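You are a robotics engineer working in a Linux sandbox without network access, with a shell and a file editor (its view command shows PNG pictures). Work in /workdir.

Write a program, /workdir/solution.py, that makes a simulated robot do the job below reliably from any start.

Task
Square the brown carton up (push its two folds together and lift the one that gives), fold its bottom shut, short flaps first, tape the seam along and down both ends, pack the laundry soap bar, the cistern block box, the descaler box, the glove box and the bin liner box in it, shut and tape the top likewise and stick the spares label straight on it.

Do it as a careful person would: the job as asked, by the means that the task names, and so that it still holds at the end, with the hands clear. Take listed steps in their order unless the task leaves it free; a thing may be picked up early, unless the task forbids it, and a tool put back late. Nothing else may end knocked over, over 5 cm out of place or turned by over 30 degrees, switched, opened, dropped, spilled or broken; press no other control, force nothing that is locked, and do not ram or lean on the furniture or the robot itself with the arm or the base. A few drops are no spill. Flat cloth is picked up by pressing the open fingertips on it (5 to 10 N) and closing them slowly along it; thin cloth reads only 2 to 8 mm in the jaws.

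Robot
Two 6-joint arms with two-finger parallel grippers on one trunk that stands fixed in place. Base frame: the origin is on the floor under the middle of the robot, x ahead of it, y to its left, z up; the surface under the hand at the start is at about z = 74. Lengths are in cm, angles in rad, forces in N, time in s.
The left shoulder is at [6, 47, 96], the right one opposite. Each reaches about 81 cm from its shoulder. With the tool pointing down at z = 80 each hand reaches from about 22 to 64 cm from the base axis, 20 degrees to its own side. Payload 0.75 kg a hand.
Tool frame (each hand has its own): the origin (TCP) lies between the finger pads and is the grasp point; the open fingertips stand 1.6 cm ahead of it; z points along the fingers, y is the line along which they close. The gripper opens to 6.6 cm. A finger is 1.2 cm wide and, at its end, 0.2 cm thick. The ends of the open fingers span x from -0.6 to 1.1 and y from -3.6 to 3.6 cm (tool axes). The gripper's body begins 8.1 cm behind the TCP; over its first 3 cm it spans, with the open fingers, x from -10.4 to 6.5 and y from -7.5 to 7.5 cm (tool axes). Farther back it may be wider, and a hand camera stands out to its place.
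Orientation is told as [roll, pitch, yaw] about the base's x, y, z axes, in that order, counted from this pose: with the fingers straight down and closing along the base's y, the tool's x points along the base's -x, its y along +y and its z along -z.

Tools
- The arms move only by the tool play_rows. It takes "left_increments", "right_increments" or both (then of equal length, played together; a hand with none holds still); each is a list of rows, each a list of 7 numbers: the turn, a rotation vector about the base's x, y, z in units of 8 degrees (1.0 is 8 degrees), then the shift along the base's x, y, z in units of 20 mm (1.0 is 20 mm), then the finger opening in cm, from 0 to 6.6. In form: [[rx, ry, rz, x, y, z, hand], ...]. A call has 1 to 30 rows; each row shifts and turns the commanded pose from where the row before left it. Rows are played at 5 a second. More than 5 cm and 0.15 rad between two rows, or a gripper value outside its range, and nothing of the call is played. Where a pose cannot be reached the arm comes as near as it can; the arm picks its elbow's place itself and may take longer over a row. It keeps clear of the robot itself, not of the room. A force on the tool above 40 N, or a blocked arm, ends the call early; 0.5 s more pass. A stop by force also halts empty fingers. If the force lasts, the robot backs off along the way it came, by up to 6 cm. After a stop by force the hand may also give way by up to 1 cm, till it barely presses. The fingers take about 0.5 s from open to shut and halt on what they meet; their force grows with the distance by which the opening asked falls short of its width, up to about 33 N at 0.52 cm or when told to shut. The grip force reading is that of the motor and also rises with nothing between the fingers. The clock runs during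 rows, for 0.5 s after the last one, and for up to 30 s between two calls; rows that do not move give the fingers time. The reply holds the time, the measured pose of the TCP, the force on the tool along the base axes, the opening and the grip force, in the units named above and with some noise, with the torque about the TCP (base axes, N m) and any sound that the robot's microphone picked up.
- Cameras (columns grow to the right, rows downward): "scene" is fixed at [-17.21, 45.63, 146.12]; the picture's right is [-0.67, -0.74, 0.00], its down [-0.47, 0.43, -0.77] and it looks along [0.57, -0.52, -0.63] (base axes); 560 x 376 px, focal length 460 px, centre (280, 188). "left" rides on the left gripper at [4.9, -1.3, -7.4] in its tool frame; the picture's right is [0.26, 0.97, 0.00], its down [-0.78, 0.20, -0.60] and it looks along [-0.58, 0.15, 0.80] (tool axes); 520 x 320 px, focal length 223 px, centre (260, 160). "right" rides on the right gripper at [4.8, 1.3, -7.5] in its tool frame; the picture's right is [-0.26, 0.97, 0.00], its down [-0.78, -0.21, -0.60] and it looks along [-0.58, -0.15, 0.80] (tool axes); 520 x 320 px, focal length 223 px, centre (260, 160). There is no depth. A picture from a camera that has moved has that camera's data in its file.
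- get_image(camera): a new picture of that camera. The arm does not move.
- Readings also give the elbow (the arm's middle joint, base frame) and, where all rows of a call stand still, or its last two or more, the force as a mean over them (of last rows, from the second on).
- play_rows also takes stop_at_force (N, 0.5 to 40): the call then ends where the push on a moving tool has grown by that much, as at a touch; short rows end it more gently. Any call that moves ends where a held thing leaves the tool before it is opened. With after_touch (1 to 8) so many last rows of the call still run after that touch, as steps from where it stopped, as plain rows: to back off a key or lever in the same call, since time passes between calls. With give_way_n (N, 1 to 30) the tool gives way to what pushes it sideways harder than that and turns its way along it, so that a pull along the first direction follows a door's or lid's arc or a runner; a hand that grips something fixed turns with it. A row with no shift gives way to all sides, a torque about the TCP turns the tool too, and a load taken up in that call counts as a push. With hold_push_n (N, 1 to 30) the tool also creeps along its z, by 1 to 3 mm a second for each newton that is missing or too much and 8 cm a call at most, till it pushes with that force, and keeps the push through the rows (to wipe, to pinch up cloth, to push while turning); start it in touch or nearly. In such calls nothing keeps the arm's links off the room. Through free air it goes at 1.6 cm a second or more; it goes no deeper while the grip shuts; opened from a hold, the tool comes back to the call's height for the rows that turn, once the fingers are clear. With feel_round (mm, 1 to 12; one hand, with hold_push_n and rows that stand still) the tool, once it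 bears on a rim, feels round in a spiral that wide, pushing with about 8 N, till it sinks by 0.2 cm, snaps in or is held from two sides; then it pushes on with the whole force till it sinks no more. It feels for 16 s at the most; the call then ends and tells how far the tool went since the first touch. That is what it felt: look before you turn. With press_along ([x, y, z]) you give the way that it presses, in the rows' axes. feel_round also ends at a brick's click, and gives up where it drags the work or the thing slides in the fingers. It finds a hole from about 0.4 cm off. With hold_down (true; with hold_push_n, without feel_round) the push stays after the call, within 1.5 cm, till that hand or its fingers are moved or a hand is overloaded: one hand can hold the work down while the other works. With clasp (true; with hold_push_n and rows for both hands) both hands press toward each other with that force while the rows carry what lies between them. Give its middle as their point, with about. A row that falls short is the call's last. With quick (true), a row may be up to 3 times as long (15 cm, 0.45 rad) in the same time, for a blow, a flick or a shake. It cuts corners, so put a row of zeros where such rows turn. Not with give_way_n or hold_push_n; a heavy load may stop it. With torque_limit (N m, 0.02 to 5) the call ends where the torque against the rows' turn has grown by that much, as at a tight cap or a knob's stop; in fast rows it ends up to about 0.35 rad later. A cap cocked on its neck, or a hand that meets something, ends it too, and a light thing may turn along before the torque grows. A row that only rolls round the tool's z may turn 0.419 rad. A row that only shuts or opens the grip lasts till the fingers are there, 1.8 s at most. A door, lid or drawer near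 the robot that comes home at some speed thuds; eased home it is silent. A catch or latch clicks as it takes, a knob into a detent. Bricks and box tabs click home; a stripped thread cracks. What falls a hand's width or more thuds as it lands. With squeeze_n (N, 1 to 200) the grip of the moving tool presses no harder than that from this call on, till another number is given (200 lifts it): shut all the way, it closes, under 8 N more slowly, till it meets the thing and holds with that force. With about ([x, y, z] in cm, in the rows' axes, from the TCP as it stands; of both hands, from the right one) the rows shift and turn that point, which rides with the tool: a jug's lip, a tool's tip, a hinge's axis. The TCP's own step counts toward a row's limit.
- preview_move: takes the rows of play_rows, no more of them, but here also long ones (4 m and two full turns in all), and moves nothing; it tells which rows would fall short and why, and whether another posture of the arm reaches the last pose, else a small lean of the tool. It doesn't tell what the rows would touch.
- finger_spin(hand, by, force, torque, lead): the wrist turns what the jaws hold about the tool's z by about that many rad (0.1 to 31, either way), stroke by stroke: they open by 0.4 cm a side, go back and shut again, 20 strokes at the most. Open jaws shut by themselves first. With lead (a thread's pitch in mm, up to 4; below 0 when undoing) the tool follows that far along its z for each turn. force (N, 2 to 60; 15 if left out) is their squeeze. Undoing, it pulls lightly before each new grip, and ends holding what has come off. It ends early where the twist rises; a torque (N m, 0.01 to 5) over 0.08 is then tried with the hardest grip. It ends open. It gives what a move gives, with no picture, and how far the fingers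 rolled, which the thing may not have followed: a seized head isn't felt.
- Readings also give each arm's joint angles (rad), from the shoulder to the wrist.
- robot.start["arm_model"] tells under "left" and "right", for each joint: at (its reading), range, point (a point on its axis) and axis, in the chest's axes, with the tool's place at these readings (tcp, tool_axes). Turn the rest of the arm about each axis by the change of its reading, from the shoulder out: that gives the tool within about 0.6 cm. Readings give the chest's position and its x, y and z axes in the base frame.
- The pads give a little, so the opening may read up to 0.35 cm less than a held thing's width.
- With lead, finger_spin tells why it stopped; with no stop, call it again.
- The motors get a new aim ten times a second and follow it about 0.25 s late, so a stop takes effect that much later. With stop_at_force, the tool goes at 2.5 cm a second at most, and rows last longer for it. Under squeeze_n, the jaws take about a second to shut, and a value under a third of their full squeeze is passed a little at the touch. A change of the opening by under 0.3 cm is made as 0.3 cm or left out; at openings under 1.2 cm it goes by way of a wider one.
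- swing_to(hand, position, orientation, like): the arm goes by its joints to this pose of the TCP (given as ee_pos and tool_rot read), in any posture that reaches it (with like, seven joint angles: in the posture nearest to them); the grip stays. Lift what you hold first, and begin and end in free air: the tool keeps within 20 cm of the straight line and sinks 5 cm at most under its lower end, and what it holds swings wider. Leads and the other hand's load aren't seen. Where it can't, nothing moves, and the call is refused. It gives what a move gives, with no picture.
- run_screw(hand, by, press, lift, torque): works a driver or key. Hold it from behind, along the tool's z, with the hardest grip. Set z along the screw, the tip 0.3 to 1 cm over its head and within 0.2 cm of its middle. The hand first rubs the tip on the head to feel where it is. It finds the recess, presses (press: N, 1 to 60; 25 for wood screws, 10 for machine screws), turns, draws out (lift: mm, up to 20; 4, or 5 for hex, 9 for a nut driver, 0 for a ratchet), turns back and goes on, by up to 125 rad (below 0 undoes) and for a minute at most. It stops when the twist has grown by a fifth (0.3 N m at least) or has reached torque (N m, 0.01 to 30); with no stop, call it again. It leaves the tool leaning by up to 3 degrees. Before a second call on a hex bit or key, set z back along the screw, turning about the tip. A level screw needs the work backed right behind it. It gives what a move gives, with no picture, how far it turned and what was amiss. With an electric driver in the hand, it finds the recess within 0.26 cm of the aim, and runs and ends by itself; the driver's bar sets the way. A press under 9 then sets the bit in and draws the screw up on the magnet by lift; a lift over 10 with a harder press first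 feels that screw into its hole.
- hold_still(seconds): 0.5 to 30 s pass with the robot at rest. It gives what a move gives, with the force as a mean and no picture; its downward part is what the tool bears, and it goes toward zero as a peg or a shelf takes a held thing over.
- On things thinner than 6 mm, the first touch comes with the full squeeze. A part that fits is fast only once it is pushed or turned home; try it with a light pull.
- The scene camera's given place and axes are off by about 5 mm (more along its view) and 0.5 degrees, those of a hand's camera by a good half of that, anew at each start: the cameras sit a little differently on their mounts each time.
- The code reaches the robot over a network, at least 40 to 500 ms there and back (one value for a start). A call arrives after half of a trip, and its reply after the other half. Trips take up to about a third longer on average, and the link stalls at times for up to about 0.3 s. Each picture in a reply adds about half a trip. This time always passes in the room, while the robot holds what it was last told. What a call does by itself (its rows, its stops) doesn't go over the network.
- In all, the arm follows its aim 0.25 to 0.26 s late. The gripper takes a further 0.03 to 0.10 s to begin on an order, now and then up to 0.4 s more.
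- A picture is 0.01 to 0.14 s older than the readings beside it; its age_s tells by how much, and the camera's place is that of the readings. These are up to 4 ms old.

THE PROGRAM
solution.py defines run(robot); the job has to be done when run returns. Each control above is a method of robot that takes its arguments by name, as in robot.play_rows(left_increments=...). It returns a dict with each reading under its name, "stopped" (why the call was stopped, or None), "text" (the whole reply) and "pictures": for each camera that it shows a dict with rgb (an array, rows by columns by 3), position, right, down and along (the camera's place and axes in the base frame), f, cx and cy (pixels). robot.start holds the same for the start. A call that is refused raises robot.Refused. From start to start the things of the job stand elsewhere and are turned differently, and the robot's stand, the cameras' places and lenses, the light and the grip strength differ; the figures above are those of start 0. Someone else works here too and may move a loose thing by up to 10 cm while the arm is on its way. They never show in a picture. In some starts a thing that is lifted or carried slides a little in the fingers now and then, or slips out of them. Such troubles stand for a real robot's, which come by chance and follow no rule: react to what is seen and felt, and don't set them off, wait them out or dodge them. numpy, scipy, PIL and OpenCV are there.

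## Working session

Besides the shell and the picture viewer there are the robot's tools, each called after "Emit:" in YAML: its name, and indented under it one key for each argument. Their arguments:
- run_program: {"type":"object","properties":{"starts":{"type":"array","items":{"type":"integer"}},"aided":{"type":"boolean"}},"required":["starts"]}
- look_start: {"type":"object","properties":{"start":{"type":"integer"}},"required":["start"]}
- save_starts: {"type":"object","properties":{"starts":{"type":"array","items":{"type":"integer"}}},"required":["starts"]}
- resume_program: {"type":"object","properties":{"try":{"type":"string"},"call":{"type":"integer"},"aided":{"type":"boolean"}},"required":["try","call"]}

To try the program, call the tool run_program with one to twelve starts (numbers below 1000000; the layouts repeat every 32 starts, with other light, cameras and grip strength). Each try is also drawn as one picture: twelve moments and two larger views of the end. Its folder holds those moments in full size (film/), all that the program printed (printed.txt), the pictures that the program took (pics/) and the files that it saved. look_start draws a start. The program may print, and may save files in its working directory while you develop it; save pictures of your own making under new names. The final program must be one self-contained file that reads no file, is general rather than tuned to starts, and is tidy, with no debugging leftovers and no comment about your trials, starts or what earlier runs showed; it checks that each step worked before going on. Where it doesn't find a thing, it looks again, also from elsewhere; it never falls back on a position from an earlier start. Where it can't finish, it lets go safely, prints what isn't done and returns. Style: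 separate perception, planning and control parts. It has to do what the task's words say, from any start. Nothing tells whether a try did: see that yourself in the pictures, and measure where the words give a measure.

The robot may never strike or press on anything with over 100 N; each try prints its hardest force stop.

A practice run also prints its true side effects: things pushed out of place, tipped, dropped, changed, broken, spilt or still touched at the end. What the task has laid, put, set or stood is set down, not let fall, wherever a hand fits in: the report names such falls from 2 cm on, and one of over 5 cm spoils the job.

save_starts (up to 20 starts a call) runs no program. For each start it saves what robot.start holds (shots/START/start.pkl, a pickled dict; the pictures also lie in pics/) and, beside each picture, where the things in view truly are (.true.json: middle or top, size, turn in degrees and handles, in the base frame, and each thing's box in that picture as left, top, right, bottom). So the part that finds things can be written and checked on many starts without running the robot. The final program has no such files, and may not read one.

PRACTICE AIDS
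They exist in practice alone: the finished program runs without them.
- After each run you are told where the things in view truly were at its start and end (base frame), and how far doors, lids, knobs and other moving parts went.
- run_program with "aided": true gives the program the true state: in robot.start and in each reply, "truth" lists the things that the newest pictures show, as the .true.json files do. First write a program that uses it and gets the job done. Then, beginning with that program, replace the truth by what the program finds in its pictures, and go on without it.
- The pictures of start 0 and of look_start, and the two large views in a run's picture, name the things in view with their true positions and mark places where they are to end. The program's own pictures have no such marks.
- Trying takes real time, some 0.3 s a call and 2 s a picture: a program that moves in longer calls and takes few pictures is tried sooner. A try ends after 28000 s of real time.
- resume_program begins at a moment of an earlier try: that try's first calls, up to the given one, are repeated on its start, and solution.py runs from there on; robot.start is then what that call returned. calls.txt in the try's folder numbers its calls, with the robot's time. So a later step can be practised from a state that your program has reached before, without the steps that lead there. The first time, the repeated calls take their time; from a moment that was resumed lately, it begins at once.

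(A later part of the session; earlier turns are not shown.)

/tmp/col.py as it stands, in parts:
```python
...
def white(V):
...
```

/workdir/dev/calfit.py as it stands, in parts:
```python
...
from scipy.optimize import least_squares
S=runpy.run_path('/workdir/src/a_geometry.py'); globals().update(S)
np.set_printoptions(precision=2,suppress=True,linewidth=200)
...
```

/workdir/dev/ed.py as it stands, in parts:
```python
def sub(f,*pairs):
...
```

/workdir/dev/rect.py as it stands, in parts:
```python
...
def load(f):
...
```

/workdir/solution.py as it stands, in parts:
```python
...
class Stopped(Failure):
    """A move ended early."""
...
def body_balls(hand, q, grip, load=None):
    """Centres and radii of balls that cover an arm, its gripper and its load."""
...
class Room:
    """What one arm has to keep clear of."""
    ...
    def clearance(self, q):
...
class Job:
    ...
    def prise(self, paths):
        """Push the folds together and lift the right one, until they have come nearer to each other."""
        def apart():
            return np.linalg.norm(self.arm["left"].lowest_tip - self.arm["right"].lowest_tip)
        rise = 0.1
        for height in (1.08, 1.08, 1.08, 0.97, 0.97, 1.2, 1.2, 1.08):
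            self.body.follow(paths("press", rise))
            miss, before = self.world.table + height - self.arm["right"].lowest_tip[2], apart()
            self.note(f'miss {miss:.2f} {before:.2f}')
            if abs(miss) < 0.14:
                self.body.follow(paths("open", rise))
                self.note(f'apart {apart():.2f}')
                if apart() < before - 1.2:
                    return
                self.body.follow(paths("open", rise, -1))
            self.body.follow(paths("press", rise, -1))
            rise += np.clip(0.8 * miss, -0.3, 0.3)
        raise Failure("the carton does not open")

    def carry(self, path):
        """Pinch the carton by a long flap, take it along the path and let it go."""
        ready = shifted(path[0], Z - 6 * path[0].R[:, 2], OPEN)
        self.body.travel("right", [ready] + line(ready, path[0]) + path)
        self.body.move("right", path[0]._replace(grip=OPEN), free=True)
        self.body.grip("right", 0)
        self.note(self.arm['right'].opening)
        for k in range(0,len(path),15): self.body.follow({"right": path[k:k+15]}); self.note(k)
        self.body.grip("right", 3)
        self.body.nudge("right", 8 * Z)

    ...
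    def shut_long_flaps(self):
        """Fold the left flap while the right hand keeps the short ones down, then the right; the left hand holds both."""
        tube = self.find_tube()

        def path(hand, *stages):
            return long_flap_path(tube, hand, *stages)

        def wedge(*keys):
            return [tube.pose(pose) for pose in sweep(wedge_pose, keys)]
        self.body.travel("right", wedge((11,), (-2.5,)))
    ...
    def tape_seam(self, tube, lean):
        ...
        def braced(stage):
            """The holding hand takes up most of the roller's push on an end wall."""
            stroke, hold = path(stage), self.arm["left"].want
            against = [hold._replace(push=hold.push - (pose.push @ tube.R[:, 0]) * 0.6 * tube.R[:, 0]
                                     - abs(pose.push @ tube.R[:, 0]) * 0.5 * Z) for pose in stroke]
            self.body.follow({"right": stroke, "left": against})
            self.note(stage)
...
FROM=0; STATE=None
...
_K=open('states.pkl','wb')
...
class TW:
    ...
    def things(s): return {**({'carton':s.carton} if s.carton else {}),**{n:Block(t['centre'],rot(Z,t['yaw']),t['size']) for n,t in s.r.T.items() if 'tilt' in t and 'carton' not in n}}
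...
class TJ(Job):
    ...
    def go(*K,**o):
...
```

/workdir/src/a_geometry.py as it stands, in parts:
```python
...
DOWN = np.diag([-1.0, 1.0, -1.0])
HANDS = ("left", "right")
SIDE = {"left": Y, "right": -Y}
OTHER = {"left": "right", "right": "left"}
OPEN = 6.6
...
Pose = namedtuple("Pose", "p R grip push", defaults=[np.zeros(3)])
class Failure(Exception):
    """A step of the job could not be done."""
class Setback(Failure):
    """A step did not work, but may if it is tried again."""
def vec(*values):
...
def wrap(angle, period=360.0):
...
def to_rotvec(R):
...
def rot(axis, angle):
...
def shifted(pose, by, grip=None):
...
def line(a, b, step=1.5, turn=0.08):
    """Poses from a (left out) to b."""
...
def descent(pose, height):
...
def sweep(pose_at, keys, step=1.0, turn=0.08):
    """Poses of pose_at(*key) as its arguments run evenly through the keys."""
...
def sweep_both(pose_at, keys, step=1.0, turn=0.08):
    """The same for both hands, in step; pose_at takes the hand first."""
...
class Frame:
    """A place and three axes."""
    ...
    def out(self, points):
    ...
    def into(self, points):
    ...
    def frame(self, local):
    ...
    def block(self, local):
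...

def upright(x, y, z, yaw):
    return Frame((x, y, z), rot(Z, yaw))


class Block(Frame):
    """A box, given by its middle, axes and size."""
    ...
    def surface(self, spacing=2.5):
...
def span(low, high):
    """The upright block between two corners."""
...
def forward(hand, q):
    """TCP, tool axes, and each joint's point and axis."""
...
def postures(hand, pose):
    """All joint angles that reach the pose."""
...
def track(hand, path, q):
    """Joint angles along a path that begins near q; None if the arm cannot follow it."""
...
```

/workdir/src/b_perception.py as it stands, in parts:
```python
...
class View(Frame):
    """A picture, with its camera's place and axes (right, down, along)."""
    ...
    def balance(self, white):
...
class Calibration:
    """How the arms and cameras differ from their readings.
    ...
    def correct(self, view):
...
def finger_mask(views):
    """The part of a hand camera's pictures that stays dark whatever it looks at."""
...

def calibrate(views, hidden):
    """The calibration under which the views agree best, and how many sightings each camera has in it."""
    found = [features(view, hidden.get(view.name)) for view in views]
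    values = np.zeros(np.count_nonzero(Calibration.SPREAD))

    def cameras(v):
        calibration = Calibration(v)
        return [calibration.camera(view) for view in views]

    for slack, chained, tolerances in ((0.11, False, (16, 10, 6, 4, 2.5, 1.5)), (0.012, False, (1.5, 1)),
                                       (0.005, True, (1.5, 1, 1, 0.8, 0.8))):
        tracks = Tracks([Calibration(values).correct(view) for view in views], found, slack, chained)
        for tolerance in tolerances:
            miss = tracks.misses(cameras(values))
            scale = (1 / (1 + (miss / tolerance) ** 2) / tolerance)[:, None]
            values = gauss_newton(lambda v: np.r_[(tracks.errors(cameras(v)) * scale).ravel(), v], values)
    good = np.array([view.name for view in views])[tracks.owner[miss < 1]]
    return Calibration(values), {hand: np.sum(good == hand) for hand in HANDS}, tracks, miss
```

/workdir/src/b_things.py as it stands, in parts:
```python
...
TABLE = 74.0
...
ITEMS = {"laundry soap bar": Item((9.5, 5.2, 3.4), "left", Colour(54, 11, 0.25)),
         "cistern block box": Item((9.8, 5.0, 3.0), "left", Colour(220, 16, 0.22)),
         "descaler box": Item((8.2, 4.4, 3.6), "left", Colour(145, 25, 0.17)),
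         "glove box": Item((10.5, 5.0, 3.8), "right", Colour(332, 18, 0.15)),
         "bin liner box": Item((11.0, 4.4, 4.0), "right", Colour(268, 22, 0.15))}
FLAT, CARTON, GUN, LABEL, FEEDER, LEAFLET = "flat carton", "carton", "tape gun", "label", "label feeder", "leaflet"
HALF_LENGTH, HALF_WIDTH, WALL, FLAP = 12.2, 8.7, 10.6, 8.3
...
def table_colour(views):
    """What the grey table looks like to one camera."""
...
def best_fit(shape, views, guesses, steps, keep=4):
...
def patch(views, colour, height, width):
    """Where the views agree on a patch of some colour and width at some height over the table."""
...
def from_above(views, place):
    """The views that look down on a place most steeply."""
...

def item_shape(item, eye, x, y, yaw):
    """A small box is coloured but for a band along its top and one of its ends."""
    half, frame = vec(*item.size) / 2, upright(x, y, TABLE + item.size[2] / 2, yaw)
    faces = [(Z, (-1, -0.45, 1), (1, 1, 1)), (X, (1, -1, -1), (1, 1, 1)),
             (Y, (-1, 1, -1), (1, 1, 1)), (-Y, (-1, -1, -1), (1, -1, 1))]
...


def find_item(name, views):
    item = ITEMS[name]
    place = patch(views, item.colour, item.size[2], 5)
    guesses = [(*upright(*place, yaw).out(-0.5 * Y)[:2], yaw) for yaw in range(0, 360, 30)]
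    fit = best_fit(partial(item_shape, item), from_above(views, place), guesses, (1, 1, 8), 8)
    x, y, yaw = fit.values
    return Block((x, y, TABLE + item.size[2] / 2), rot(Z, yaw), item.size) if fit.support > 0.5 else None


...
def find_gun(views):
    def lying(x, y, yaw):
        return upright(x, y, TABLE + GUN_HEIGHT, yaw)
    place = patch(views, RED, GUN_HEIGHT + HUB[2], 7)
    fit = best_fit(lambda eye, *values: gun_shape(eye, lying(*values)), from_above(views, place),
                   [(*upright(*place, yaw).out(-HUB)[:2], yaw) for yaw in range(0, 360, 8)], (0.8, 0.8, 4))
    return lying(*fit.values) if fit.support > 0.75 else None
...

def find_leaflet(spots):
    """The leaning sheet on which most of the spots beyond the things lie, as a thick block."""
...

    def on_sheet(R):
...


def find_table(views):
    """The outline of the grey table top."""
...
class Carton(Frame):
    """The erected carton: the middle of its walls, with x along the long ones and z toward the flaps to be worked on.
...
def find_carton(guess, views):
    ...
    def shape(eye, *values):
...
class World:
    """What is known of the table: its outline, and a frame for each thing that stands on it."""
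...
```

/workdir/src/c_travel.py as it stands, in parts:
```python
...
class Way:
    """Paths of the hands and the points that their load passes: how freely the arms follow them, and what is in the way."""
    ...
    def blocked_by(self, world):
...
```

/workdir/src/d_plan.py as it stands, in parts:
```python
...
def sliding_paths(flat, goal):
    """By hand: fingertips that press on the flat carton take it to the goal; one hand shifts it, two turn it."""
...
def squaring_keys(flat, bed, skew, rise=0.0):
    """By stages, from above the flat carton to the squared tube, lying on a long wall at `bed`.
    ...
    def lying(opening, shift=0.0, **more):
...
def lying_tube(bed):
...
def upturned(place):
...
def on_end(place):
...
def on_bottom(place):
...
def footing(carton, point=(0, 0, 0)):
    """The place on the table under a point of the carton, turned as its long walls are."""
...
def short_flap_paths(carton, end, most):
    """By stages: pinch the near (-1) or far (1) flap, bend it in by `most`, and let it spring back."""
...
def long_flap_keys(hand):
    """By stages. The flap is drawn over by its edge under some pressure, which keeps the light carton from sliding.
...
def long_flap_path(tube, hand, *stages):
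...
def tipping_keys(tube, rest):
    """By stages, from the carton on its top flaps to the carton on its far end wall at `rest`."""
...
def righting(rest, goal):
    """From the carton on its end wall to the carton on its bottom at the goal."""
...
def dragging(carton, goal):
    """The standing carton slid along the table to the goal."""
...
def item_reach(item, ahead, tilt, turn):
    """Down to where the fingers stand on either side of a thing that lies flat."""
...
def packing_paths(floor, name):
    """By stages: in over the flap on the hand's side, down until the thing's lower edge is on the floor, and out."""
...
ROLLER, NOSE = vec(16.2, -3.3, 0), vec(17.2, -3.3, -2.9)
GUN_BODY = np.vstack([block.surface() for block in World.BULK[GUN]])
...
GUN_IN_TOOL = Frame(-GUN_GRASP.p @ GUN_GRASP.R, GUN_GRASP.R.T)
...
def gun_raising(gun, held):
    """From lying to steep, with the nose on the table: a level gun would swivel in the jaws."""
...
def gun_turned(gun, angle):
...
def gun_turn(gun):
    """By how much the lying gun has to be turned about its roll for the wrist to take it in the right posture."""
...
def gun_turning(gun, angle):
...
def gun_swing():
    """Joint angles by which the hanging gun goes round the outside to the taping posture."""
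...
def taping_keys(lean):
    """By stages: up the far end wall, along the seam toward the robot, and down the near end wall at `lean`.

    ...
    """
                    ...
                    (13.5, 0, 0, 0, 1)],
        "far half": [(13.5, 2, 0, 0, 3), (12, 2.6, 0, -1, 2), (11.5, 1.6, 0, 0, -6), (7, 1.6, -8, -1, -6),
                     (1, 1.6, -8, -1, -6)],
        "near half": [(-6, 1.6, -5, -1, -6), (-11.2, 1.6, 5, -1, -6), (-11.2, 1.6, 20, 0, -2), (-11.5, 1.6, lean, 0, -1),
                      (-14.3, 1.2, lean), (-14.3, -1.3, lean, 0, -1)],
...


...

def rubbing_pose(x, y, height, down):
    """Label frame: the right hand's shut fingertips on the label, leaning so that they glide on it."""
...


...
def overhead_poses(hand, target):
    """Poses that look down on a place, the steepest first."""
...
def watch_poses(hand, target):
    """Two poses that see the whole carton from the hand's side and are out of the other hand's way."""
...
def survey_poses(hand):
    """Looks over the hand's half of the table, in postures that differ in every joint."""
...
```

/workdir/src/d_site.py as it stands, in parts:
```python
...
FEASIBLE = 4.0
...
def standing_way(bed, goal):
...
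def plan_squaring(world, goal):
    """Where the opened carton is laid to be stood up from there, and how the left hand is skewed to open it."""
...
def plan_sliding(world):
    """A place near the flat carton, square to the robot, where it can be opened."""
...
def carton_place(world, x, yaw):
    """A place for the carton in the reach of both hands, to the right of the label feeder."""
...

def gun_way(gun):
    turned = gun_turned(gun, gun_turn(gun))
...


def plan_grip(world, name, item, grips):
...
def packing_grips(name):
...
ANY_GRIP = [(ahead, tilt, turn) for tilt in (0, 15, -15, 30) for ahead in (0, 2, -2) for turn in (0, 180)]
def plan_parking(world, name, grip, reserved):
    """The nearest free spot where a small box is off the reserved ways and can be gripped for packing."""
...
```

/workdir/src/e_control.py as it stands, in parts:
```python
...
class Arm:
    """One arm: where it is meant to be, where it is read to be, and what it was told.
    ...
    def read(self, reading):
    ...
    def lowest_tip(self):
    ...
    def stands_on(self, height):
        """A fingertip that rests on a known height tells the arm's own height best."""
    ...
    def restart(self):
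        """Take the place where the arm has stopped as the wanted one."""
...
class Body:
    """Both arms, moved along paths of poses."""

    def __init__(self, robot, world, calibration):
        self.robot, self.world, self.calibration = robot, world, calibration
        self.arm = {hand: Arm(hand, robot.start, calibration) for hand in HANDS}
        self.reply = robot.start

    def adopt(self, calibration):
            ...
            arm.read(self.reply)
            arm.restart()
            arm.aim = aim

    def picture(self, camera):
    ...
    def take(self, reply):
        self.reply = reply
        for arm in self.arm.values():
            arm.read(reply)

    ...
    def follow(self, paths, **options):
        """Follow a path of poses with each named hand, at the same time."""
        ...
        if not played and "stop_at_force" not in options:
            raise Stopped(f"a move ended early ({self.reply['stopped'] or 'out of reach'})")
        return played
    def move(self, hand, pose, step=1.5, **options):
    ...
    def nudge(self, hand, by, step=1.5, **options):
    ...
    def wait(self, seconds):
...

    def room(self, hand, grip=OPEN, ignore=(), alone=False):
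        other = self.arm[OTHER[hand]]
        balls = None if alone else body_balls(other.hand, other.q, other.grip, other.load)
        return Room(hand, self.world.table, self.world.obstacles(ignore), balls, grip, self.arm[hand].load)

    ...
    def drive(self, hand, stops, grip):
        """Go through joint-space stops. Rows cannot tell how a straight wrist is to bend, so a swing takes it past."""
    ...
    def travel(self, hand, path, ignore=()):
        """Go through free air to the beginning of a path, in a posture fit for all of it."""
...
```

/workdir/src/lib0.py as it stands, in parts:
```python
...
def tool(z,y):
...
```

```bash
cd /workdir; PYTHONPATH=dev python3 - <<'E'
from ed import sub
# ---- perception tweaks
sub('b_perception.py','''def calibrate(views, hidden):
    """The calibration under which the views agree best, and how many sightings each camera has in it."""
''','''def calibrate(views):
    """The calibration under which the views agree best, and the spots that they agree on."""
    hidden = {hand: finger_mask([view for view in views if view.name == hand]) for hand in HANDS}
''','''    good = np.array([view.name for view in views])[tracks.owner[miss < 1]]
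    return Calibration(values), {hand: np.sum(good == hand) for hand in HANDS}, tracks, miss''',
'''    agreeing = [views[k].name for k in tracks.owner[miss < 1]]
    if min(agreeing.count(hand) for hand in HANDS) < 150:
        raise Setback("the cameras' pictures do not agree")
    return Calibration(values), tracks.points[np.unique(tracks.track[miss < 1])]''')
sub('b_things.py','''def item_shape(item, eye, x, y, yaw):''','''def item_shape(item, eye, frame):''',
'''    half, frame = vec(*item.size) / 2, upright(x, y, TABLE + item.size[2] / 2, yaw)
''','''    half = vec(*item.size) / 2
''',
'''    item = ITEMS[name]
    place = patch(views, item.colour, item.size[2], 5)
''','''    def lying(x, y, yaw):
        return Block((x, y, TABLE + item.size[2] / 2), rot(Z, yaw), item.size)
    item = ITEMS[name]
    place = patch(views, item.colour, item.size[2], 5)
''','''    fit = best_fit(partial(item_shape, item), from_above(views, place), guesses, (1, 1, 8), 8)
    x, y, yaw = fit.values
    return Block((x, y, TABLE + item.size[2] / 2), rot(Z, yaw), item.size) if fit.support > 0.5 else None
''','''    fit = best_fit(lambda eye, *values: item_shape(item, eye, lying(*values)), from_above(views, place), guesses, (1, 1, 8), 8)
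    return lying(*fit.values) if fit.support > 0.5 else None
''','''def find_leaflet(spots):''','''def find_held(shape, tool, held, views):
    """Where a thing lies in the tool's frame, if it has slid or swivelled between the pads since it lay at `held`."""
    def at(x, z, angle):
        R = rot(Y, angle)
        return Frame(vec(x, 0, z) + Z - R @ Z, R).frame(held)
    guesses = [(0, 0, angle) for angle in (-30, -15, 0, 15, 30)]
    fit = best_fit(lambda eye, *values: shape(eye, tool.frame(at(*values))), views, guesses, (0.5, 0.5, 4), 2)
    return at(*fit.values) if fit.support > 0.5 else None


def find_leaflet(spots):''')
sub('a_geometry.py','''def upright(x, y, z, yaw):''','''def alike(a, b, distance, angle):
    """Whether two frames differ by less than a distance and an angle."""
    return np.linalg.norm(a.p - b.p) < distance and np.linalg.norm(to_rotvec(a.R @ b.R.T)) < np.radians(angle)


def upright(x, y, z, yaw):''')
# ---- label plan
sub('d_plan.py','''def rubbing_pose(x, y, height, down):''','''def label_paths(label):
    """By stages: take the label that lies at a frame, or lay it there."""
    stages = {"reach": [(-4, 5, 18, 2.5), (-4, 1.5, 18, 2.5), (0, 0, 18, 2.5)],
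              "peel": [(0, 0, 18, 0), (-1, 1, 18, 0), (-2, 3, 18, 0), (-3, 6, 18, 0), (-3, 12, 18, 0)],
              "lay": [(0, 9, 25, 0), (0, 0.7, 25, 0)],
              "leave": [(0, 1, 25, 1.5), (-4, 1.3, 25, 1.5), (-6, 5, 25, 1.5)]}
    return {stage: [label.pose(pose) for pose in sweep(label_pose, keys, 0.7)] for stage, keys in stages.items()}


def rubbing_pose(x, y, height, down):''')
sub('d_site.py','''def gun_way(gun):''','''def work_way(*places):
    """The room that the carton takes at its places, and the hands when they tip it over."""
    first = places[0]
    keys = sum(tipping_keys(upturned(first).rim, upright(41, first.p[1], TABLE, first.yaw)).values(), [])
    return Way([(hand, sweep(partial(clasp_pose, hand), keys, 2, 0.15)) for hand in HANDS],
               [place.block(span((-14.5, -11, 0), (14.5, 11, 2))).surface(2) for place in places])


def gun_way(gun):''')
# ---- control
s=open('src/e_control.py').read()
s=s.replace('raise Stopped(','raise Setback(').replace('Room(hand, self.world.table, ','Room(hand, ')
s=s.replace('''    def __init__(self, robot, world, calibration):
        self.robot, self.world, self.calibration = robot, world, calibration
        self.arm = {hand: Arm(hand, robot.start, calibration) for hand in HANDS}
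        self.reply = robot.start
''','''    def __init__(self, robot, world):
        self.robot, self.world, self.calibration = robot, world, Calibration()
        self.arm = {hand: Arm(hand, robot.start, self.calibration) for hand in HANDS}
        self.reply, self.heard = robot.start, ""
''')
s=s.replace('''        self.reply = reply
''','''        self.reply = reply
        self.heard += str(reply.get("heard") or "")
''')
s=s.replace('''    def room(self, hand, grip=OPEN, ignore=(), alone=False):
        other = self.arm[OTHER[hand]]
        balls = None if alone else body_balls(other.hand, other.q, other.grip, other.load)
''','''    def room(self, hand, grip, ignore):
        other = self.arm[OTHER[hand]]
        balls = body_balls(other.hand, other.q, other.grip, other.load)
''')
s=s.replace('''            arm.restart()
        raise Failure(f"the {hand} arm is held up on its way")
''','''            if self.reply["stopped"]:
                break
            arm.restart()
        raise Setback(f"the {hand} arm is held up on its way")

    def rest(self, hand):
        self.travel(hand, [Pose(vec(30, 0, 104) + 46 * SIDE[hand], DOWN, OPEN)])

    def can_reach(self, hand, pose):
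        return any(self.room(hand, pose.grip, ()).clearance(q) > 2 for q in postures(hand, pose))


class Eyes:
    """Takes the cameras to where they see a thing, and keeps the world up to date."""

    FINDERS = {FLAT: find_flat, GUN: find_gun, LABEL: find_label, **{name: partial(find_item, name) for name in ITEMS}}

    def __init__(self, body, world):
        self.body, self.world, self.white = body, world, {}

    def view(self, camera):
        view = self.body.picture(camera)
        return view.balance(self.white[camera]) if self.white else view

    def tour(self, hand, poses, most=None):
        """Views from those of the poses that the hand can reach."""
        views = []
        for pose in poses:
            if len(views) != most and self.body.can_reach(hand, pose):
                self.body.travel(hand, [pose])
                views.append(self.view(hand))
        return views

    def look_around(self, shift):
        views = []
        for hand in HANDS:
            self.body.rest(OTHER[hand])
            views += self.tour(hand, [shifted(pose, shift) for pose in survey_poses(hand)])
        self.body.rest("right")
        return views + [self.view("scene")]

    def survey(self):
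        """Calibrate the arms and cameras on pictures from all around, and find everything in them."""
        views, missing = [], ["table"]
        for shift in (0 * X, 4 * X + 2 * Z, 5 * Z - 3 * X):
            views += self.look_around(shift)
            try:
                calibration, spots = calibrate(views)
            except Setback:
                continue
            self.body.adopt(calibration)
            views = [calibration.correct(view) for view in views]
            self.white = {name: table_colour([view for view in views if view.name == name]) for name in (*HANDS, "scene")}
            views = [view.balance(self.white[view.name]) for view in views]
            found = {LEAFLET: find_leaflet(spots), **{name: find(views) for name, find in self.FINDERS.items()}}
            missing = [name for name in found if found[name] is None]
            if not missing:
                self.world.things, self.world.outline = {FEEDER: found[LABEL], **found}, find_table(views)
                return
        raise Failure(f"the {missing[0]} is not to be seen")

    def looks(self, hand, place, from_here):
        """Ever wider looks for something that was last seen at a place."""
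        if from_here:
            yield [self.view(hand)]
        yield self.tour(hand, overhead_poses(hand, place), 2) + [self.view("scene")]
        yield self.look_around(0 * X)

    def find(self, name, hand, from_here=False):
        for views in self.looks(hand, self.world.things[name].p, from_here):
            if found := self.FINDERS[name](views):
                self.world.things[name] = found
                return found
        raise Failure(f"the {name} is not to be seen")

    def watch(self, guess=None, hands=HANDS):
        """Find the erected carton near where it is expected."""
        guess = self.world.things[CARTON] = guess or self.world.things[CARTON]
        views = []
        for shift in (0 * X, 6 * X - 4 * Z):
            for hand in hands[::-1]:
                views += self.tour(hand, [shifted(pose, shift) for pose in watch_poses(hand, guess.rim.p)])
            views.append(self.view("scene"))
            if found := find_carton(guess, views):
                self.world.things[CARTON] = found
                return found
        raise Failure("the carton does not stand as it should")
''')
open('src/e_control.py','w').write(s)
E
cp src/f_job.py /tmp/src_old/f_job_last.py; cat > src/f_job.py <<'E'


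# ======================================================================
# The job
# ======================================================================

class Job:
    """The steps of the job, each made of looking, planning, moving and checking."""

    def __init__(self, robot):
        self.world = World()
        self.body = Body(robot, self.world)
        self.eyes, self.arm = Eyes(self.body, self.world), self.body.arm
        self.reserved, self.gun_home, self.places = [], None, {}

    def steps(self):
        return [("look the table over", self.look_over),
                ("square the carton up", self.square_up),
                ("stand it on end", self.stand_up),
                ("shut and tape its bottom", partial(self.shut_and_tape, "bottom", 140, 78)),
                ("turn it over", self.turn_over),
                *((f"pack the {name}", partial(self.pack, name)) for name in ITEMS),
                ("shut and tape its top", partial(self.shut_and_tape, "top", 130, 62)),
                ("stick the label on", self.stick_label)]

    def look_over(self):
        self.eyes.survey()
        self.places = {name: carton_place(self.world, x, yaw)
                       for name, x, yaw in (("bottom", 35, 1), ("packing", 33.3, -3), ("top", 40.7, -3))}
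        self.reserved = [gun_way(self.world.things[GUN]), work_way(*self.places.values())]

    def approach(self, name, hand, path_to):
        """Go to the beginning of the path to a thing, until the thing is seen there; it may be moved meanwhile."""
        for _ in range(4):
            expected = self.world.things[name]
            self.body.travel(hand, path_to(expected))
            found = self.eyes.find(name, hand, from_here=True)
            if alike(expected, found, 1.2, 6):
                self.body.travel(hand, path_to(found))
                return found
            self.eyes.find(name, hand)
        raise Setback(f"the {name} does not stay in its place")

    # The small boxes

    def pick(self, name, grips):
        """Lift a small box by the easiest of some grips; gives that grip."""
        hand = ITEMS[name].hand
        arm = self.arm[hand]

        def grip_for(block):
            return plan_grip(self.world, name, block, grips)[0]
        item = self.approach(name, hand, lambda block: item_reach(block, *grip_for(block)))
        path = item_reach(item, *grip_for(item))
        self.body.follow({hand: path})
        if abs(self.body.grip(hand, 0, squeeze_n=14) - item.size[1]) > 0.5:
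            raise Setback(f"the {name} is not between the fingers")
        arm.load = arm.at.into(item.surface())
        self.body.nudge(hand, 7 * Z)
        return grip_for(item)

    def park(self, name, ways=(), depth=0):
        """Set a small box aside, off some ways and so that it can be gripped for packing."""
        hand = ITEMS[name].hand
        grip, way, _ = plan_grip(self.world, name, self.world.things[name], ANY_GRIP)
        for other in way.blocked_by(self.world) if depth < 1 else ():
            self.park(other, [way, *ways], depth + 1)
        grip = self.pick(name, ANY_GRIP)
        spot = plan_parking(self.world, name, grip, [*ways, *self.reserved])
        path = [shifted(pose, 0.1 * Z, 0) for pose in item_reach(spot, *grip)]
        self.body.travel(hand, path, [name])
        self.body.follow({hand: path})
        self.body.grip(hand, OPEN, squeeze_n=200)
        self.arm[hand].load, self.world.things[name] = None, spot
        self.body.nudge(hand, 7 * Z)
        self.eyes.find(name, hand, from_here=True)

    def make_room(self, *ways):
        for way in ways:
            for name in way.blocked_by(self.world):
                if name in way.blocked_by(self.world):
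                    self.park(name, ways)

    def pack(self, name):
        hand = ITEMS[name].hand
        floor = footing(self.eyes.watch())
        self.body.rest(OTHER[hand])
        if plan_grip(self.world, name, self.eyes.find(name, hand), packing_grips(name))[2] > 0.4:
            self.park(name)
        self.pick(name, packing_grips(name))
        paths = packing_paths(floor, name)
        self.body.travel(hand, sum(paths.values(), []), [name])
        self.body.follow({hand: paths["in"] + paths["down"]})
        self.body.grip(hand, paths["out"][0].grip, squeeze_n=200)
        self.arm[hand].load = None
        del self.world.things[name]
        self.body.follow({hand: paths["out"]})

    # Erecting and moving the carton

    def slide_flat(self):
        goal, way, _ = plan_sliding(self.world)
        self.make_room(way)
        for _ in range(8):
            flat = self.world.things[FLAT]
            if alike(flat, goal, 1.2, 3):
                return
            turn = np.clip(wrap(goal.yaw - flat.yaw), -45, 45) * (np.linalg.norm(goal.p - flat.p) < 5)
            paths = sliding_paths(flat, upright(*goal.p, flat.yaw + turn))
            for hand, path in paths.items():
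                self.body.travel(hand, path)
            self.body.follow(paths)
            self.body.rest("left")
            self.world.things[FLAT] = goal
            self.eyes.find(FLAT, "right")

    def square_up(self):
        if plan_squaring(self.world, self.places["bottom"])[2] > FEASIBLE:
            self.slide_flat()
        (bed, skew), way, _ = plan_squaring(self.world, self.places["bottom"])
        self.make_room(way, *self.reserved)
        self.body.rest("left")
        flat = self.eyes.find(FLAT, "right")

        def paths(stage, rise=0.0, order=1):
            return sweep_both(fold_pose, squaring_keys(flat, bed, skew, rise)[stage][::order], 0.8)
        for hand in HANDS[::-1]:
            self.body.travel(hand, sum((paths(stage)[hand] for stage in squaring_keys(flat, bed, skew)), []))
        self.body.follow(paths("reach"), free=True)
        self.body.follow(paths("touch"))
        for arm in self.arm.values():
            arm.stands_on(TABLE)
        self.prise(paths)
        self.body.follow(paths("bend"))
        self.body.wait(8)
        self.body.follow(paths("lay"))
        self.body.follow(paths("leave"))
        del self.world.things[FLAT]
        self.eyes.watch(lying_tube(bed))

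    def prise(self, paths):
        """Push the folds together and lift the right one, until they have come nearer to each other."""
        def apart():
            return np.linalg.norm(self.arm["left"].lowest_tip - self.arm["right"].lowest_tip)
        rise = 0.1
        for height in (1.08, 1.08, 1.08, 0.97, 0.97, 1.2, 1.2, 1.08):
            self.body.follow(paths("press", rise))
            miss, before = TABLE + height - self.arm["right"].lowest_tip[2], apart()
            dbg(f'miss {miss:.2f} {before:.2f}')
            if abs(miss) < 0.14:
                self.body.follow(paths("open", rise))
                dbg(f'apart {apart():.2f}')
                if apart() < before - 1.2:
                    return
                self.body.follow(paths("open", rise, -1))
            self.body.follow(paths("press", rise, -1))
            rise += np.clip(0.8 * miss, -0.3, 0.3)
        raise Failure("the carton does not open")

    def carry(self, path):
        """Pinch the carton by a long flap, take it along the path and let it go."""
        ready = shifted(path[0], Z - 6 * path[0].R[:, 2], OPEN)
        self.body.travel("right", [ready] + line(ready, path[0]) + path)
        self.body.move("right", path[0]._replace(grip=OPEN), free=True)
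        if not 0.1 < self.body.grip("right", 0) < 0.8:
            raise Setback("the carton's flap is not between the fingers")
        self.body.follow({"right": path})
        self.body.grip("right", 3)
        self.body.nudge("right", 8 * Z)

    def stand_up(self):
        tube, goal = self.world.things[CARTON], self.places["bottom"]
        self.carry(standing_way(footing(tube, -HALF_WIDTH * tube.across), goal))
        self.eyes.watch(upturned(goal))

    def shift_carton(self, goal):
        for _ in range(3):
            carton = self.world.things[CARTON]
            if alike(footing(carton), goal, 1.8, 4):
                return
            self.carry(dragging(carton, goal))
            self.eyes.watch(Carton((*goal.p[:2], carton.p[2]), goal.R, carton.skirt, carton.flaps, carton.shear))

    def turn_over(self):
        rim, goal = self.world.things[CARTON].rim, self.places["packing"]
        rest = upright(41, rim.p[1], TABLE, rim.yaw)
        keys = tipping_keys(rim, rest)
        for hand in HANDS:
            self.body.travel(hand, sweep(partial(clasp_pose, hand), sum(keys.values(), [])))
        for stage in keys:
            self.body.follow(sweep_both(clasp_pose, keys[stage]), free=stage == "reach")
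        self.carry(righting(footing(self.eyes.watch(on_end(rest))), goal))
        self.eyes.watch(on_bottom(goal))
        self.shift_carton(goal)

    # Shutting and taping

    def shut_and_tape(self, side, bend, lean):
        self.shift_carton(self.places[side])
        for end in (-1, 1):
            self.fold_short_flap(end, bend)
        self.shift_carton(self.places[side])
        rim = self.shut_long_flaps()
        self.take_gun()
        self.tape_seam(rim, lean)
        self.body.rest("left")
        self.put_gun_back()
        self.eyes.watch()

    def fold_short_flap(self, end, bend):
        carton = self.world.things[CARTON]
        paths = short_flap_paths(carton, end, bend)
        self.body.travel("right", sum(paths.values(), []))
        self.body.follow({"right": paths["reach"]})
        self.body.grip("right", 0)
        self.body.follow({"right": paths["over"]})
        self.body.wait(8)
        self.body.follow({"right": paths["back"]})
        carton.flaps[int(end > 0)] = 50
        self.eyes.watch()

    def shut_long_flaps(self):
        """Fold the left flap while the right hand keeps the short ones down, then the right; the left hand holds both."""
        def path(hand, *stages):
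            return long_flap_path(self.world.things[CARTON].rim, hand, *stages)

        def wedge(*keys):
            return [self.world.things[CARTON].rim.pose(pose) for pose in sweep(wedge_pose, keys)]
        self.body.travel("right", wedge((11,), (-2.5,)))
        self.body.follow({"right": wedge((11,), (4,))}, free=True)
        self.body.travel("left", path("left", *long_flap_keys("left")))
        self.body.follow({"right": wedge((4,), (-2.5,))})
        self.body.follow({"left": path("left", "draw")})
        self.body.follow({"right": wedge((-2.5, OPEN, 0), (0, 3, 0), (4, 3, 3), (12, 3, 3))})
        self.body.follow({"left": path("left", "crease")})
        self.body.wait(4)
        self.body.follow({"left": path("left", "hold")})
        self.world.things[CARTON].flaps[[0, 1, 3]] = 90
        self.eyes.watch(hands=["right"])
        self.body.travel("right", path("right", "draw", "crease", "hold"))
        self.body.follow({"right": path("right", "draw", "crease")})
        self.body.wait(4)
        self.body.follow({"right": path("right", "hold")})
        self.body.follow({"left": path("left", "both")})
        self.body.nudge("right", 6 * Z - 4 * Y)
        self.world.things[CARTON].flaps[:] = 90
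        return self.eyes.watch(hands=["right"]).rim

    def turn_gun(self, angle):
        def reach(gun):
            path = gun_turning(gun, angle)
            return descent(path[0]._replace(grip=5), 8) + path
        path = gun_turning(self.approach(GUN, "right", reach), angle)
        self.body.move("right", path[0]._replace(grip=5))
        self.body.grip("right", 0)
        self.body.follow({"right": path})
        self.body.grip("right", 5)
        self.body.nudge("right", 8 * Z)
        self.world.things[GUN] = gun_turned(self.world.things[GUN], angle)

    def take_gun(self):
        def reach(gun):
            path = gun_raising(gun, GUN_IN_TOOL)
            return descent(path[0]._replace(grip=5), 8) + path
        if angle := gun_turn(self.eyes.find(GUN, "right")):
            self.turn_gun(angle + 4 * np.sign(angle))
        gun, arm = self.approach(GUN, "right", reach), self.arm["right"]
        up = gun_raising(gun, GUN_IN_TOOL)
        self.body.move("right", up[0]._replace(grip=5))
        if abs(self.body.grip("right", 0) - 2.1) > 0.4:
            raise Setback("the tape gun is not between the fingers")
        self.body.follow({"right": up})
        self.body.nudge("right", 8 * Z)
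        arm.load = GUN_IN_TOOL.out(GUN_BODY)
        self.gun_home = gun, arm.q
        self.body.drive("right", gun_swing(), 0)

    def gun_in_hand(self):
        views = [self.eyes.view(camera) for camera in ("right", "scene")]
        held = find_held(gun_shape, self.arm["right"].at, GUN_IN_TOOL, views)
        return GUN_IN_TOOL

    def put_gun_back(self):
        arm, (home, over_home) = self.arm["right"], self.gun_home
        outside, taping = gun_swing()
        self.body.travel("right", [Pose(*forward("right", taping)[:2], 0)], [GUN])
        self.body.drive("right", [taping, outside, over_home], 0)
        down = gun_raising(home, self.gun_in_hand())[::-1]
        self.body.move("right", shifted(down[0], 3 * Z), free=True)
        self.body.follow({"right": down})
        self.body.grip("right", 5)
        arm.load, arm.contact = None, np.zeros(3)
        self.body.nudge("right", 8 * Z)

    def tape_seam(self, rim, lean):
        arm, keys = self.arm["right"], taping_keys(lean)

        def path(*stages):
            held = self.gun_in_hand()
            arm.contact = held.out(ROLLER)
            stroke = sweep(partial(roller_pose, held), [key for stage in stages for key in keys[stage]], 0.4, 0.05)
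            return [rim.pose(pose) for pose in stroke]

        def braced(stage):
            """The holding hand takes up most of the roller's push on an end wall."""
            stroke, hold, along = path(stage), self.arm["left"].want, rim.R[:, 0]
            against = [hold._replace(push=hold.push - (pose.push @ along) * 0.6 * along - abs(pose.push @ along) * 0.5 * Z)
                       for pose in stroke]
            self.body.follow({"right": stroke, "left": against})
        self.body.travel("right", path(*keys), [GUN])
        self.body.follow({"right": path("reach")}, free=True)
        braced("far end")
        self.body.follow({"right": path("far half")})
        self.body.follow({"left": long_flap_path(rim, "left", "aside")})
        self.body.follow({"right": path("near half")})
        braced("near end")
        self.body.follow({"right": path("cut")})
        self.body.nudge("left", 7 * Z + 3 * Y)

    # The label

    def stick_label(self):
        rim = self.world.things[CARTON].rim
        goal = Frame(rim.out((0, HALF_WIDTH / 2, 0.3)), rim.R)

        def rubbing(*keys):
            return [goal.pose(pose) for pose in sweep(rubbing_pose, keys, 0.6)]
        self.body.rest("right")
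        taking, laying = label_paths(self.eyes.find(LABEL, "left")), label_paths(goal)
        self.body.travel("left", taking["reach"] + taking["peel"])
        self.body.follow({"left": taking["reach"]}, free=True)
        self.body.grip("left", 0)
        self.body.follow({"left": taking["peel"]})
        del self.world.things[LABEL]
        self.arm["left"].load = span((-4, -5, 0), (4, 5, 12)).surface()
        self.body.travel("left", descent(laying["lay"][0], 4) + laying["lay"] + laying["leave"])
        self.arm["left"].load = None
        self.body.travel("right", rubbing((4, -6, 8, 0), (4, 0, 3, 0), (4, 0, 0, 0), (-5.2, 0, 0, 0)))
        self.body.follow({"left": laying["lay"]})
        self.body.follow({"right": rubbing((4, -6, 8, 0), (4, 0, 3, 0), (4, 0, 0, 6), (-1, 0, 0, 6))})
        self.body.grip("left", 1.5)
        self.body.follow({"left": laying["leave"]})
        self.body.follow({"right": rubbing((-1, 0, 0, 6), (-5.2, 0, 0, 6), (-5.2, 0, 6, 0))})
        for hand in HANDS:
            self.body.rest(hand)
E
grep -n "F,K,L,R\|def \|^class" src/dev.py | head -0; cp src/dev.py /tmp/src_old/dev_last.py; cat > src/dev.py <<'E'

# ---- dev ----
import builtins, pickle, time, sys, io, base64, zlib, functools
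np.set_printoptions(precision=2,suppress=True,linewidth=200)
_L=open('log.txt','w')
def print(*a): builtins.print(*[round(float(x),2) if isinstance(x,(float,np.floating)) else x for x in a],file=_L,flush=True)
def dbg(*a): print('   .',_spy.n,*a)
_S=open('replies.pkl','wb'); _K=open('states.pkl','wb'); _F=open('fits.pkl','wb')
class _P(pickle.Pickler):
    def persistent_id(s,o):
        if isinstance(o,type) and o.__module__==Frame.__module__: return o.__name__
        if isinstance(o,Spy): return '_spy'
class _U(pickle.Unpickler):
    def persistent_load(s,n): return globals()[n]
def _dumps(o): f=io.BytesIO(); _P(f).dump(o); return zlib.compress(f.getvalue(),1)
View.__getstate__=lambda v:{**v.__dict__,'known':{},'hsv':None,'rgb':None}
class Spy:
    def __init__(s,r):
        global _spy; _spy=s; s.r=r; s.start=r.start; s.Refused=r.Refused; s.T={}; s.n=FROM; s.np=0; s.job=None; s.note(r.start)
    def save(s): pickle.dump((s.n,_dumps((s.job,s.T))),_K); _K.flush()
    def note(s,o):
        s.new={t['name']:dict(t,n=s.n) for t in o.get('truth') or []}; s.T.update(s.new)
        pickle.dump({k:v for k,v in o.items() if k!='pictures'},_S); _S.flush()
    def __getattr__(s,k):
        def f(**kw):
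            o=getattr(s.r,k)(**kw); s.n+=1; s.note(o); s.np+=k=='get_image'
            if k!='get_image':
                e=[l[:200] for l in o['text'].split('\n') if l and not l.startswith(('left_','right_','chest','clock','left joints','right joints','stops so')) and 'squeeze' not in l and 'rip' not in l.split()[1:3]]
                if e: print('  !',s.n,e)
            return o
        return f
def pic(*cams):
    return [_spy.job.eyes.view(c) for c in cams or ('scene',)]
def fr(f): return None if f is None else f'({f.p[0]:.1f} {f.p[1]:.1f} {f.yaw:.0f})'
def true_of(name):
    T=_spy.T
    if name in ITEMS and name in T: return upright(*T[name]['centre'],T[name]['yaw'])
    if name==FLAT and 'brown carton' in T: t=T['brown carton']; R=rot(Z,t['yaw']); return Frame(vec(*t['centre'][:2],74)+8.5*R[:,0],R)
    if name==GUN and 'red tape gun' in T: g=T['red tape gun']; R=rot(Z,g['yaw']); return Frame(g['handles'][0]+R@vec(7.25,0,0),R)
    if name==LABEL and 'spares label' in T: t=T['spares label']; return upright(*t['centre'],t['yaw']+90)
def err(name,f):
    t=true_of(name)
    return '' if t is None or f is None else f'e({f.p[0]-t.p[0]:.1f} {f.p[1]-t.p[1]:.1f} {wrap(f.yaw-t.yaw):.0f})'
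def hinges():
    return ' '.join(''.join(w[0] for w in n.split()[2:4])+f"{t['now']:.0f}" for n,t in sorted(_spy.T.items(),key=lambda a:a[0].split()[3:]+a[0].split()) if 'now' in t and abs(t['now'])>2.5 and 'right wall' not in n and 'back wall' not in n)
def carton_true():
    g=lambda n:_spy.T.get('brown carton'+n); P=[p for p in ((g(''),g(' back wall')),(g(' left wall'),g(' right wall'))) if None not in p]
    if P: a,b=max(P,key=lambda p:min(p[0]['n'],p[1]['n'])); return (vec(*a['centre'])+b['centre'])/2
def _wrap(cls,name,before=None,after=None):
    f=getattr(cls,name) if cls else globals()[name]
    @functools.wraps(f)
    def g(*a,**k):
        if before: before(*a,**k)
        o=f(*a,**k)
        if after: after(o,*a,**k)
        return o
    setattr(cls,name,g) if cls else globals().__setitem__(name,g)
def _step(name):
    def before(s,*a,**k): _spy.save(); print(_spy.n,name,*[x[:7] if isinstance(x,str) else x for x in a if isinstance(x,(str,int,float,np.number))])
    _wrap(Job,name,before)
for _n in STEPS:
    if hasattr(Job,_n): _step(_n)
def _rec(kind,*data): pickle.dump((_spy.n,kind,_dumps((data,_spy.T,_spy.job.eyes.white))),_F); _F.flush()
_wrap(Body,'picture',after=lambda v,*a:setattr(v,'k',_spy.np))
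def _found(o,s,name,*a,**k):
    t=true_of(name)
    if t is not None and not alike(Frame((*o.p[:2],t.p[2]),o.R),t,.8,3) or VERB: print('   f',_spy.n,name[:7],fr(o),err(name,o))
_wrap(Eyes,'find',after=_found)
def _finder(name,f):
    def g(views):
        o=f(views); _rec(name,views,o)
        if o is None: print('   none',_spy.n,name,len(views))
        return o
    return g
Eyes.FINDERS={n:_finder(n,f) for n,f in Eyes.FINDERS.items()}
_wrap(Eyes,'survey',after=lambda o,s:print('  ',*[n[:3]+fr(f)+err(n,f) for n,f in s.world.things.items() if n not in (FEEDER,*ITEMS)]))
def _carton(o,guess,views):
    _rec('carton',views,o,guess); t=carton_true()
    print('   c',_spy.n,len(views),*(('none',t) if o is None else (fr(footing(o)),f'sh{o.shear:.0f}',o.flaps.round().astype(int),'' if t is None else f'e{(o.p-t).round(1)} y{_spy.T["brown carton"]["yaw"]}')),hinges())
_wrap(None,'find_carton',after=_carton)
def _held(o,shape,tool,held,views):
    _rec('held',views,o,tool,held)
    if o is None or not alike(o,held,.5,4) or VERB: print('   h',_spy.n,o and ((o.p-held.p).round(1),round(np.degrees(to_rotvec(o.R@held.R.T)[1]))))
_wrap(None,'find_held',after=_held)
def job(robot):
    r=Spy(robot)
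    if STATE: r.job,r.T=_U(io.BytesIO(zlib.decompress(base64.b64decode(STATE)))).load()
    else: r.job=Job(r)
    return r.job
E
python3 - <<'E'
s=open('dev/b').read()
s=s.replace("""print(f'\\nFROM={n}; STATE={st!r}')""","""print(f'\\nFROM={n}; STATE={st!r}; VERB=0')
print("STEPS='park pack slide_flat square_up stand_up carry turn_over shut_and_tape fold_short_flap shut_long_flaps turn_gun take_gun put_gun_back tape_seam stick_label'.split()")""")
open('dev/b','w').write(s)
E
dev/b <<'E'
def run(robot):
    J=job(robot)
    for n,s in J.steps(): s()
E
python3 -c "
import runpy,os; os.chdir('/tmp'); runpy.run_path('/workdir/solution.py')"
```

```text
(no output)
```

Emit:
run_program:
  starts: [10]
  aided: true

```text
start 10: the program ran to its end; ended at 430 s after 163 calls; force stops 1, the hardest at 43 N; side effects: none; picture: runs/088_start10/film.png
truly, at the start (base frame, cm): brown carton middle [38.3, -12.6, 74.2], turned -81.0 degrees; laundry soap bar middle [36.8, 33.6, 75.7], turned 66.0 degrees; brown carton inside top [33.6, -13.3, 82.8], turned -81.0 degrees; cistern block box middle [28.8, 13.2, 75.5], turned -10.0 degrees; descaler box middle [25.2, 26.7, 75.8], turned -92.0 degrees; glove box middle [28.2, -46.0, 75.9], turned 1.0 degrees; bin liner box middle [47.2, -48.7, 76.0], turned 1.0 degrees; spares label middle [44.1, 13.5, 81.5], turned -108.0 degrees; brown carton back bottom flap middle [31.3, -30.8, 75.2], turned to 0.0 degrees (shut 90.0, open 0.0); brown carton back wall middle [40.9, -29.3, 75.2], turned to 178.0 degrees (shut 90.0, open 0.0); brown carton front bottom flap middle [28.7, -14.0, 74.2], turned to 0.0 degrees (shut 90.0, open 0.0); brown carton left bottom flap middle [28.6, -10.5, 74.9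], turned to 0.0 degrees (shut 90.0, open 0.0); brown carton left wall middle [37.7, -9.1, 74.9], turned to 2.0 degrees (shut 90.0, open 0.0); brown carton back top flap middle [50.4, -27.9, 75.2], turned to 0.0 degrees (shut 90.0, open 0.0); brown carton front top flap middle [47.8, -11.1, 74.2], turned to 0.0 degrees (shut 90.0, open 0.0); brown carton left top flap middle [46.9, -7.7, 74.9], turned to 0.0 degrees (shut 90.0, open 0.0)
truly, at the end (base frame, cm): brown carton middle [35.9, -6.5, 87.9], turned -178.0 degrees; brown carton inside top [36.2, -15.2, 92.6], turned -178.0 degrees; descaler box middle [25.2, 26.7, 75.8], turned -92.0 degrees; glove box middle [28.2, -46.1, 75.9], turned 1.0 degrees; bin liner box middle [38.3, -72.0, 76.0], turned -8.0 degrees; spares label middle [44.1, 13.5, 81.5], turned -108.0 degrees; brown carton front bottom flap middle [35.9, -6.6, 97.5], turned to 1.5 degrees (shut 90.0, open 0.0); brown carton left bottom flap middle [46.6, -14.8, 96.9], turned to 19.4 degrees (shut 90.0, open 0.0); brown carton right bottom flap middle [27.8, -15.6, 93.8], turned to 76.3 degrees (shut 90.0, open 0.0); brown carton back bottom flap middle [35.8, -23.9, 97.5], turned to -0.4 degrees (shut 90.0, open 0.0); brown carton right wall middle [23.6, -15.6, 87.9], turned to 87.6 degrees (shut 90.0, open 0.0); brown carton left wall middle [48.0, -14.8, 87.9], turned to 87.6 degrees (shut 90.0, open 0.0); brown carton back wall middle [35.8, -23.9, 87.9], turned to 92.4 degrees (shut 90.0, open 0.0); brown carton right top flap middle [23.6, -15.6, 78.6], turned to -0.2 degrees (shut 90.0, open 0.0); brown carton front top flap middle [35.8, -6.0, 78.3], turned to -6.4 degrees (shut 90.0, open 0.0); brown carton left top flap middle [48.0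, -14.8, 78.6], turned to 0.2 degrees (shut 90.0, open 0.0)
truly, parts that move: brown carton back bottom flap turns from 90 (shut) to 0 (open) degrees: 0 at the start, -2.8 to 0.9 on the way, -0.4 at the end; brown carton back wall turns from 90 (shut) to 0 (open) degrees: 178 at the start, 45 to 178 on the way, 92.4 at the end; brown carton front bottom flap turns from 90 (shut) to 0 (open) degrees: 0 at the start, 0 to 1.9 on the way, 1.5 at the end; brown carton left bottom flap turns from 90 (shut) to 0 (open) degrees: 0 at the start, 0 to 36.1 on the way, 19.4 at the end; brown carton left wall turns from 90 (shut) to 0 (open) degrees: 2 at the start, 2 to 135 on the way, 87.6 at the end; brown carton back top flap turns from 90 (shut) to 0 (open) degrees: 0 at the start, -0.4 to 17.9 on the way, 17.9 at the end; brown carton front top flap turns from 90 (shut) to 0 (open) degrees: 0 at the start, -12.5 to 1.5 on the way, -6.4 at the end; brown carton left top flap turns from 90 (shut) to 0 (open) degrees: 0 at the start, 0 to 0.2 on the way, 0.2 at the end
```

```bash
cd /workdir; dev/l
```

```text
/workdir/runs/088_start10 163 430.0 s play_rows
   lea(73.8 -28.2 -8) fla(39.4 -20.9 -81)e(-0.2 0.1 0) tap(41.9 -62.0 2)e(-0.3 0.1 -0) lab(44.0 13.6 -18)e(-0.1 0.1 -0)
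53 square_up
53 park bin lin
   . 77 miss 0.12 40.85
   . 78 apart 38.85
   c 88 3 (37.7 -24.8 91) sh-8 [16 12  3 -5] e[-0.4 -0.1  0.1] y-89.0 lw83
88 stand_up
88 carry
   c 106 5 (36.4 -6.4 -1) sh-9 [2 3 0 0] e[-0.5  0.1 -0.2] y180.0 lw81
106 shut_and_tape bottom 140 78
106 fold_short_flap -1 140
   c 122 5 (35.2 -6.7 -2) sh-3 [53  2  2  3] e[-0.5  0.3 -0.2] y178.0 rb76 lw88
122 fold_short_flap 1 140
   c 138 5 (29.6 -6.9 1) sh-3 [53 55  2  3] e[-0.6  0.  -0.2] y-179.0 lb19 rb76 lw87
138 carry
   c 153 5 (35.1 -6.7 2) sh-2 [55 56  3  3] e[-0.4  0.2 -0.2] y-179.0 lb19 rb76 lw88
153 shut_long_flaps
  ! 163 ['stopped in row 6 (left hand): the force on the tool passed its limit at 43 N (the readings are from after the stop); the commanded pose is now the measured one']
EXC Setback('a move ended early (stopped in row 6 (left hand): the force on the tool passed its limit at 43 N (the readings are from after the stop); the commanded pose is now the measured one)') [('r
```

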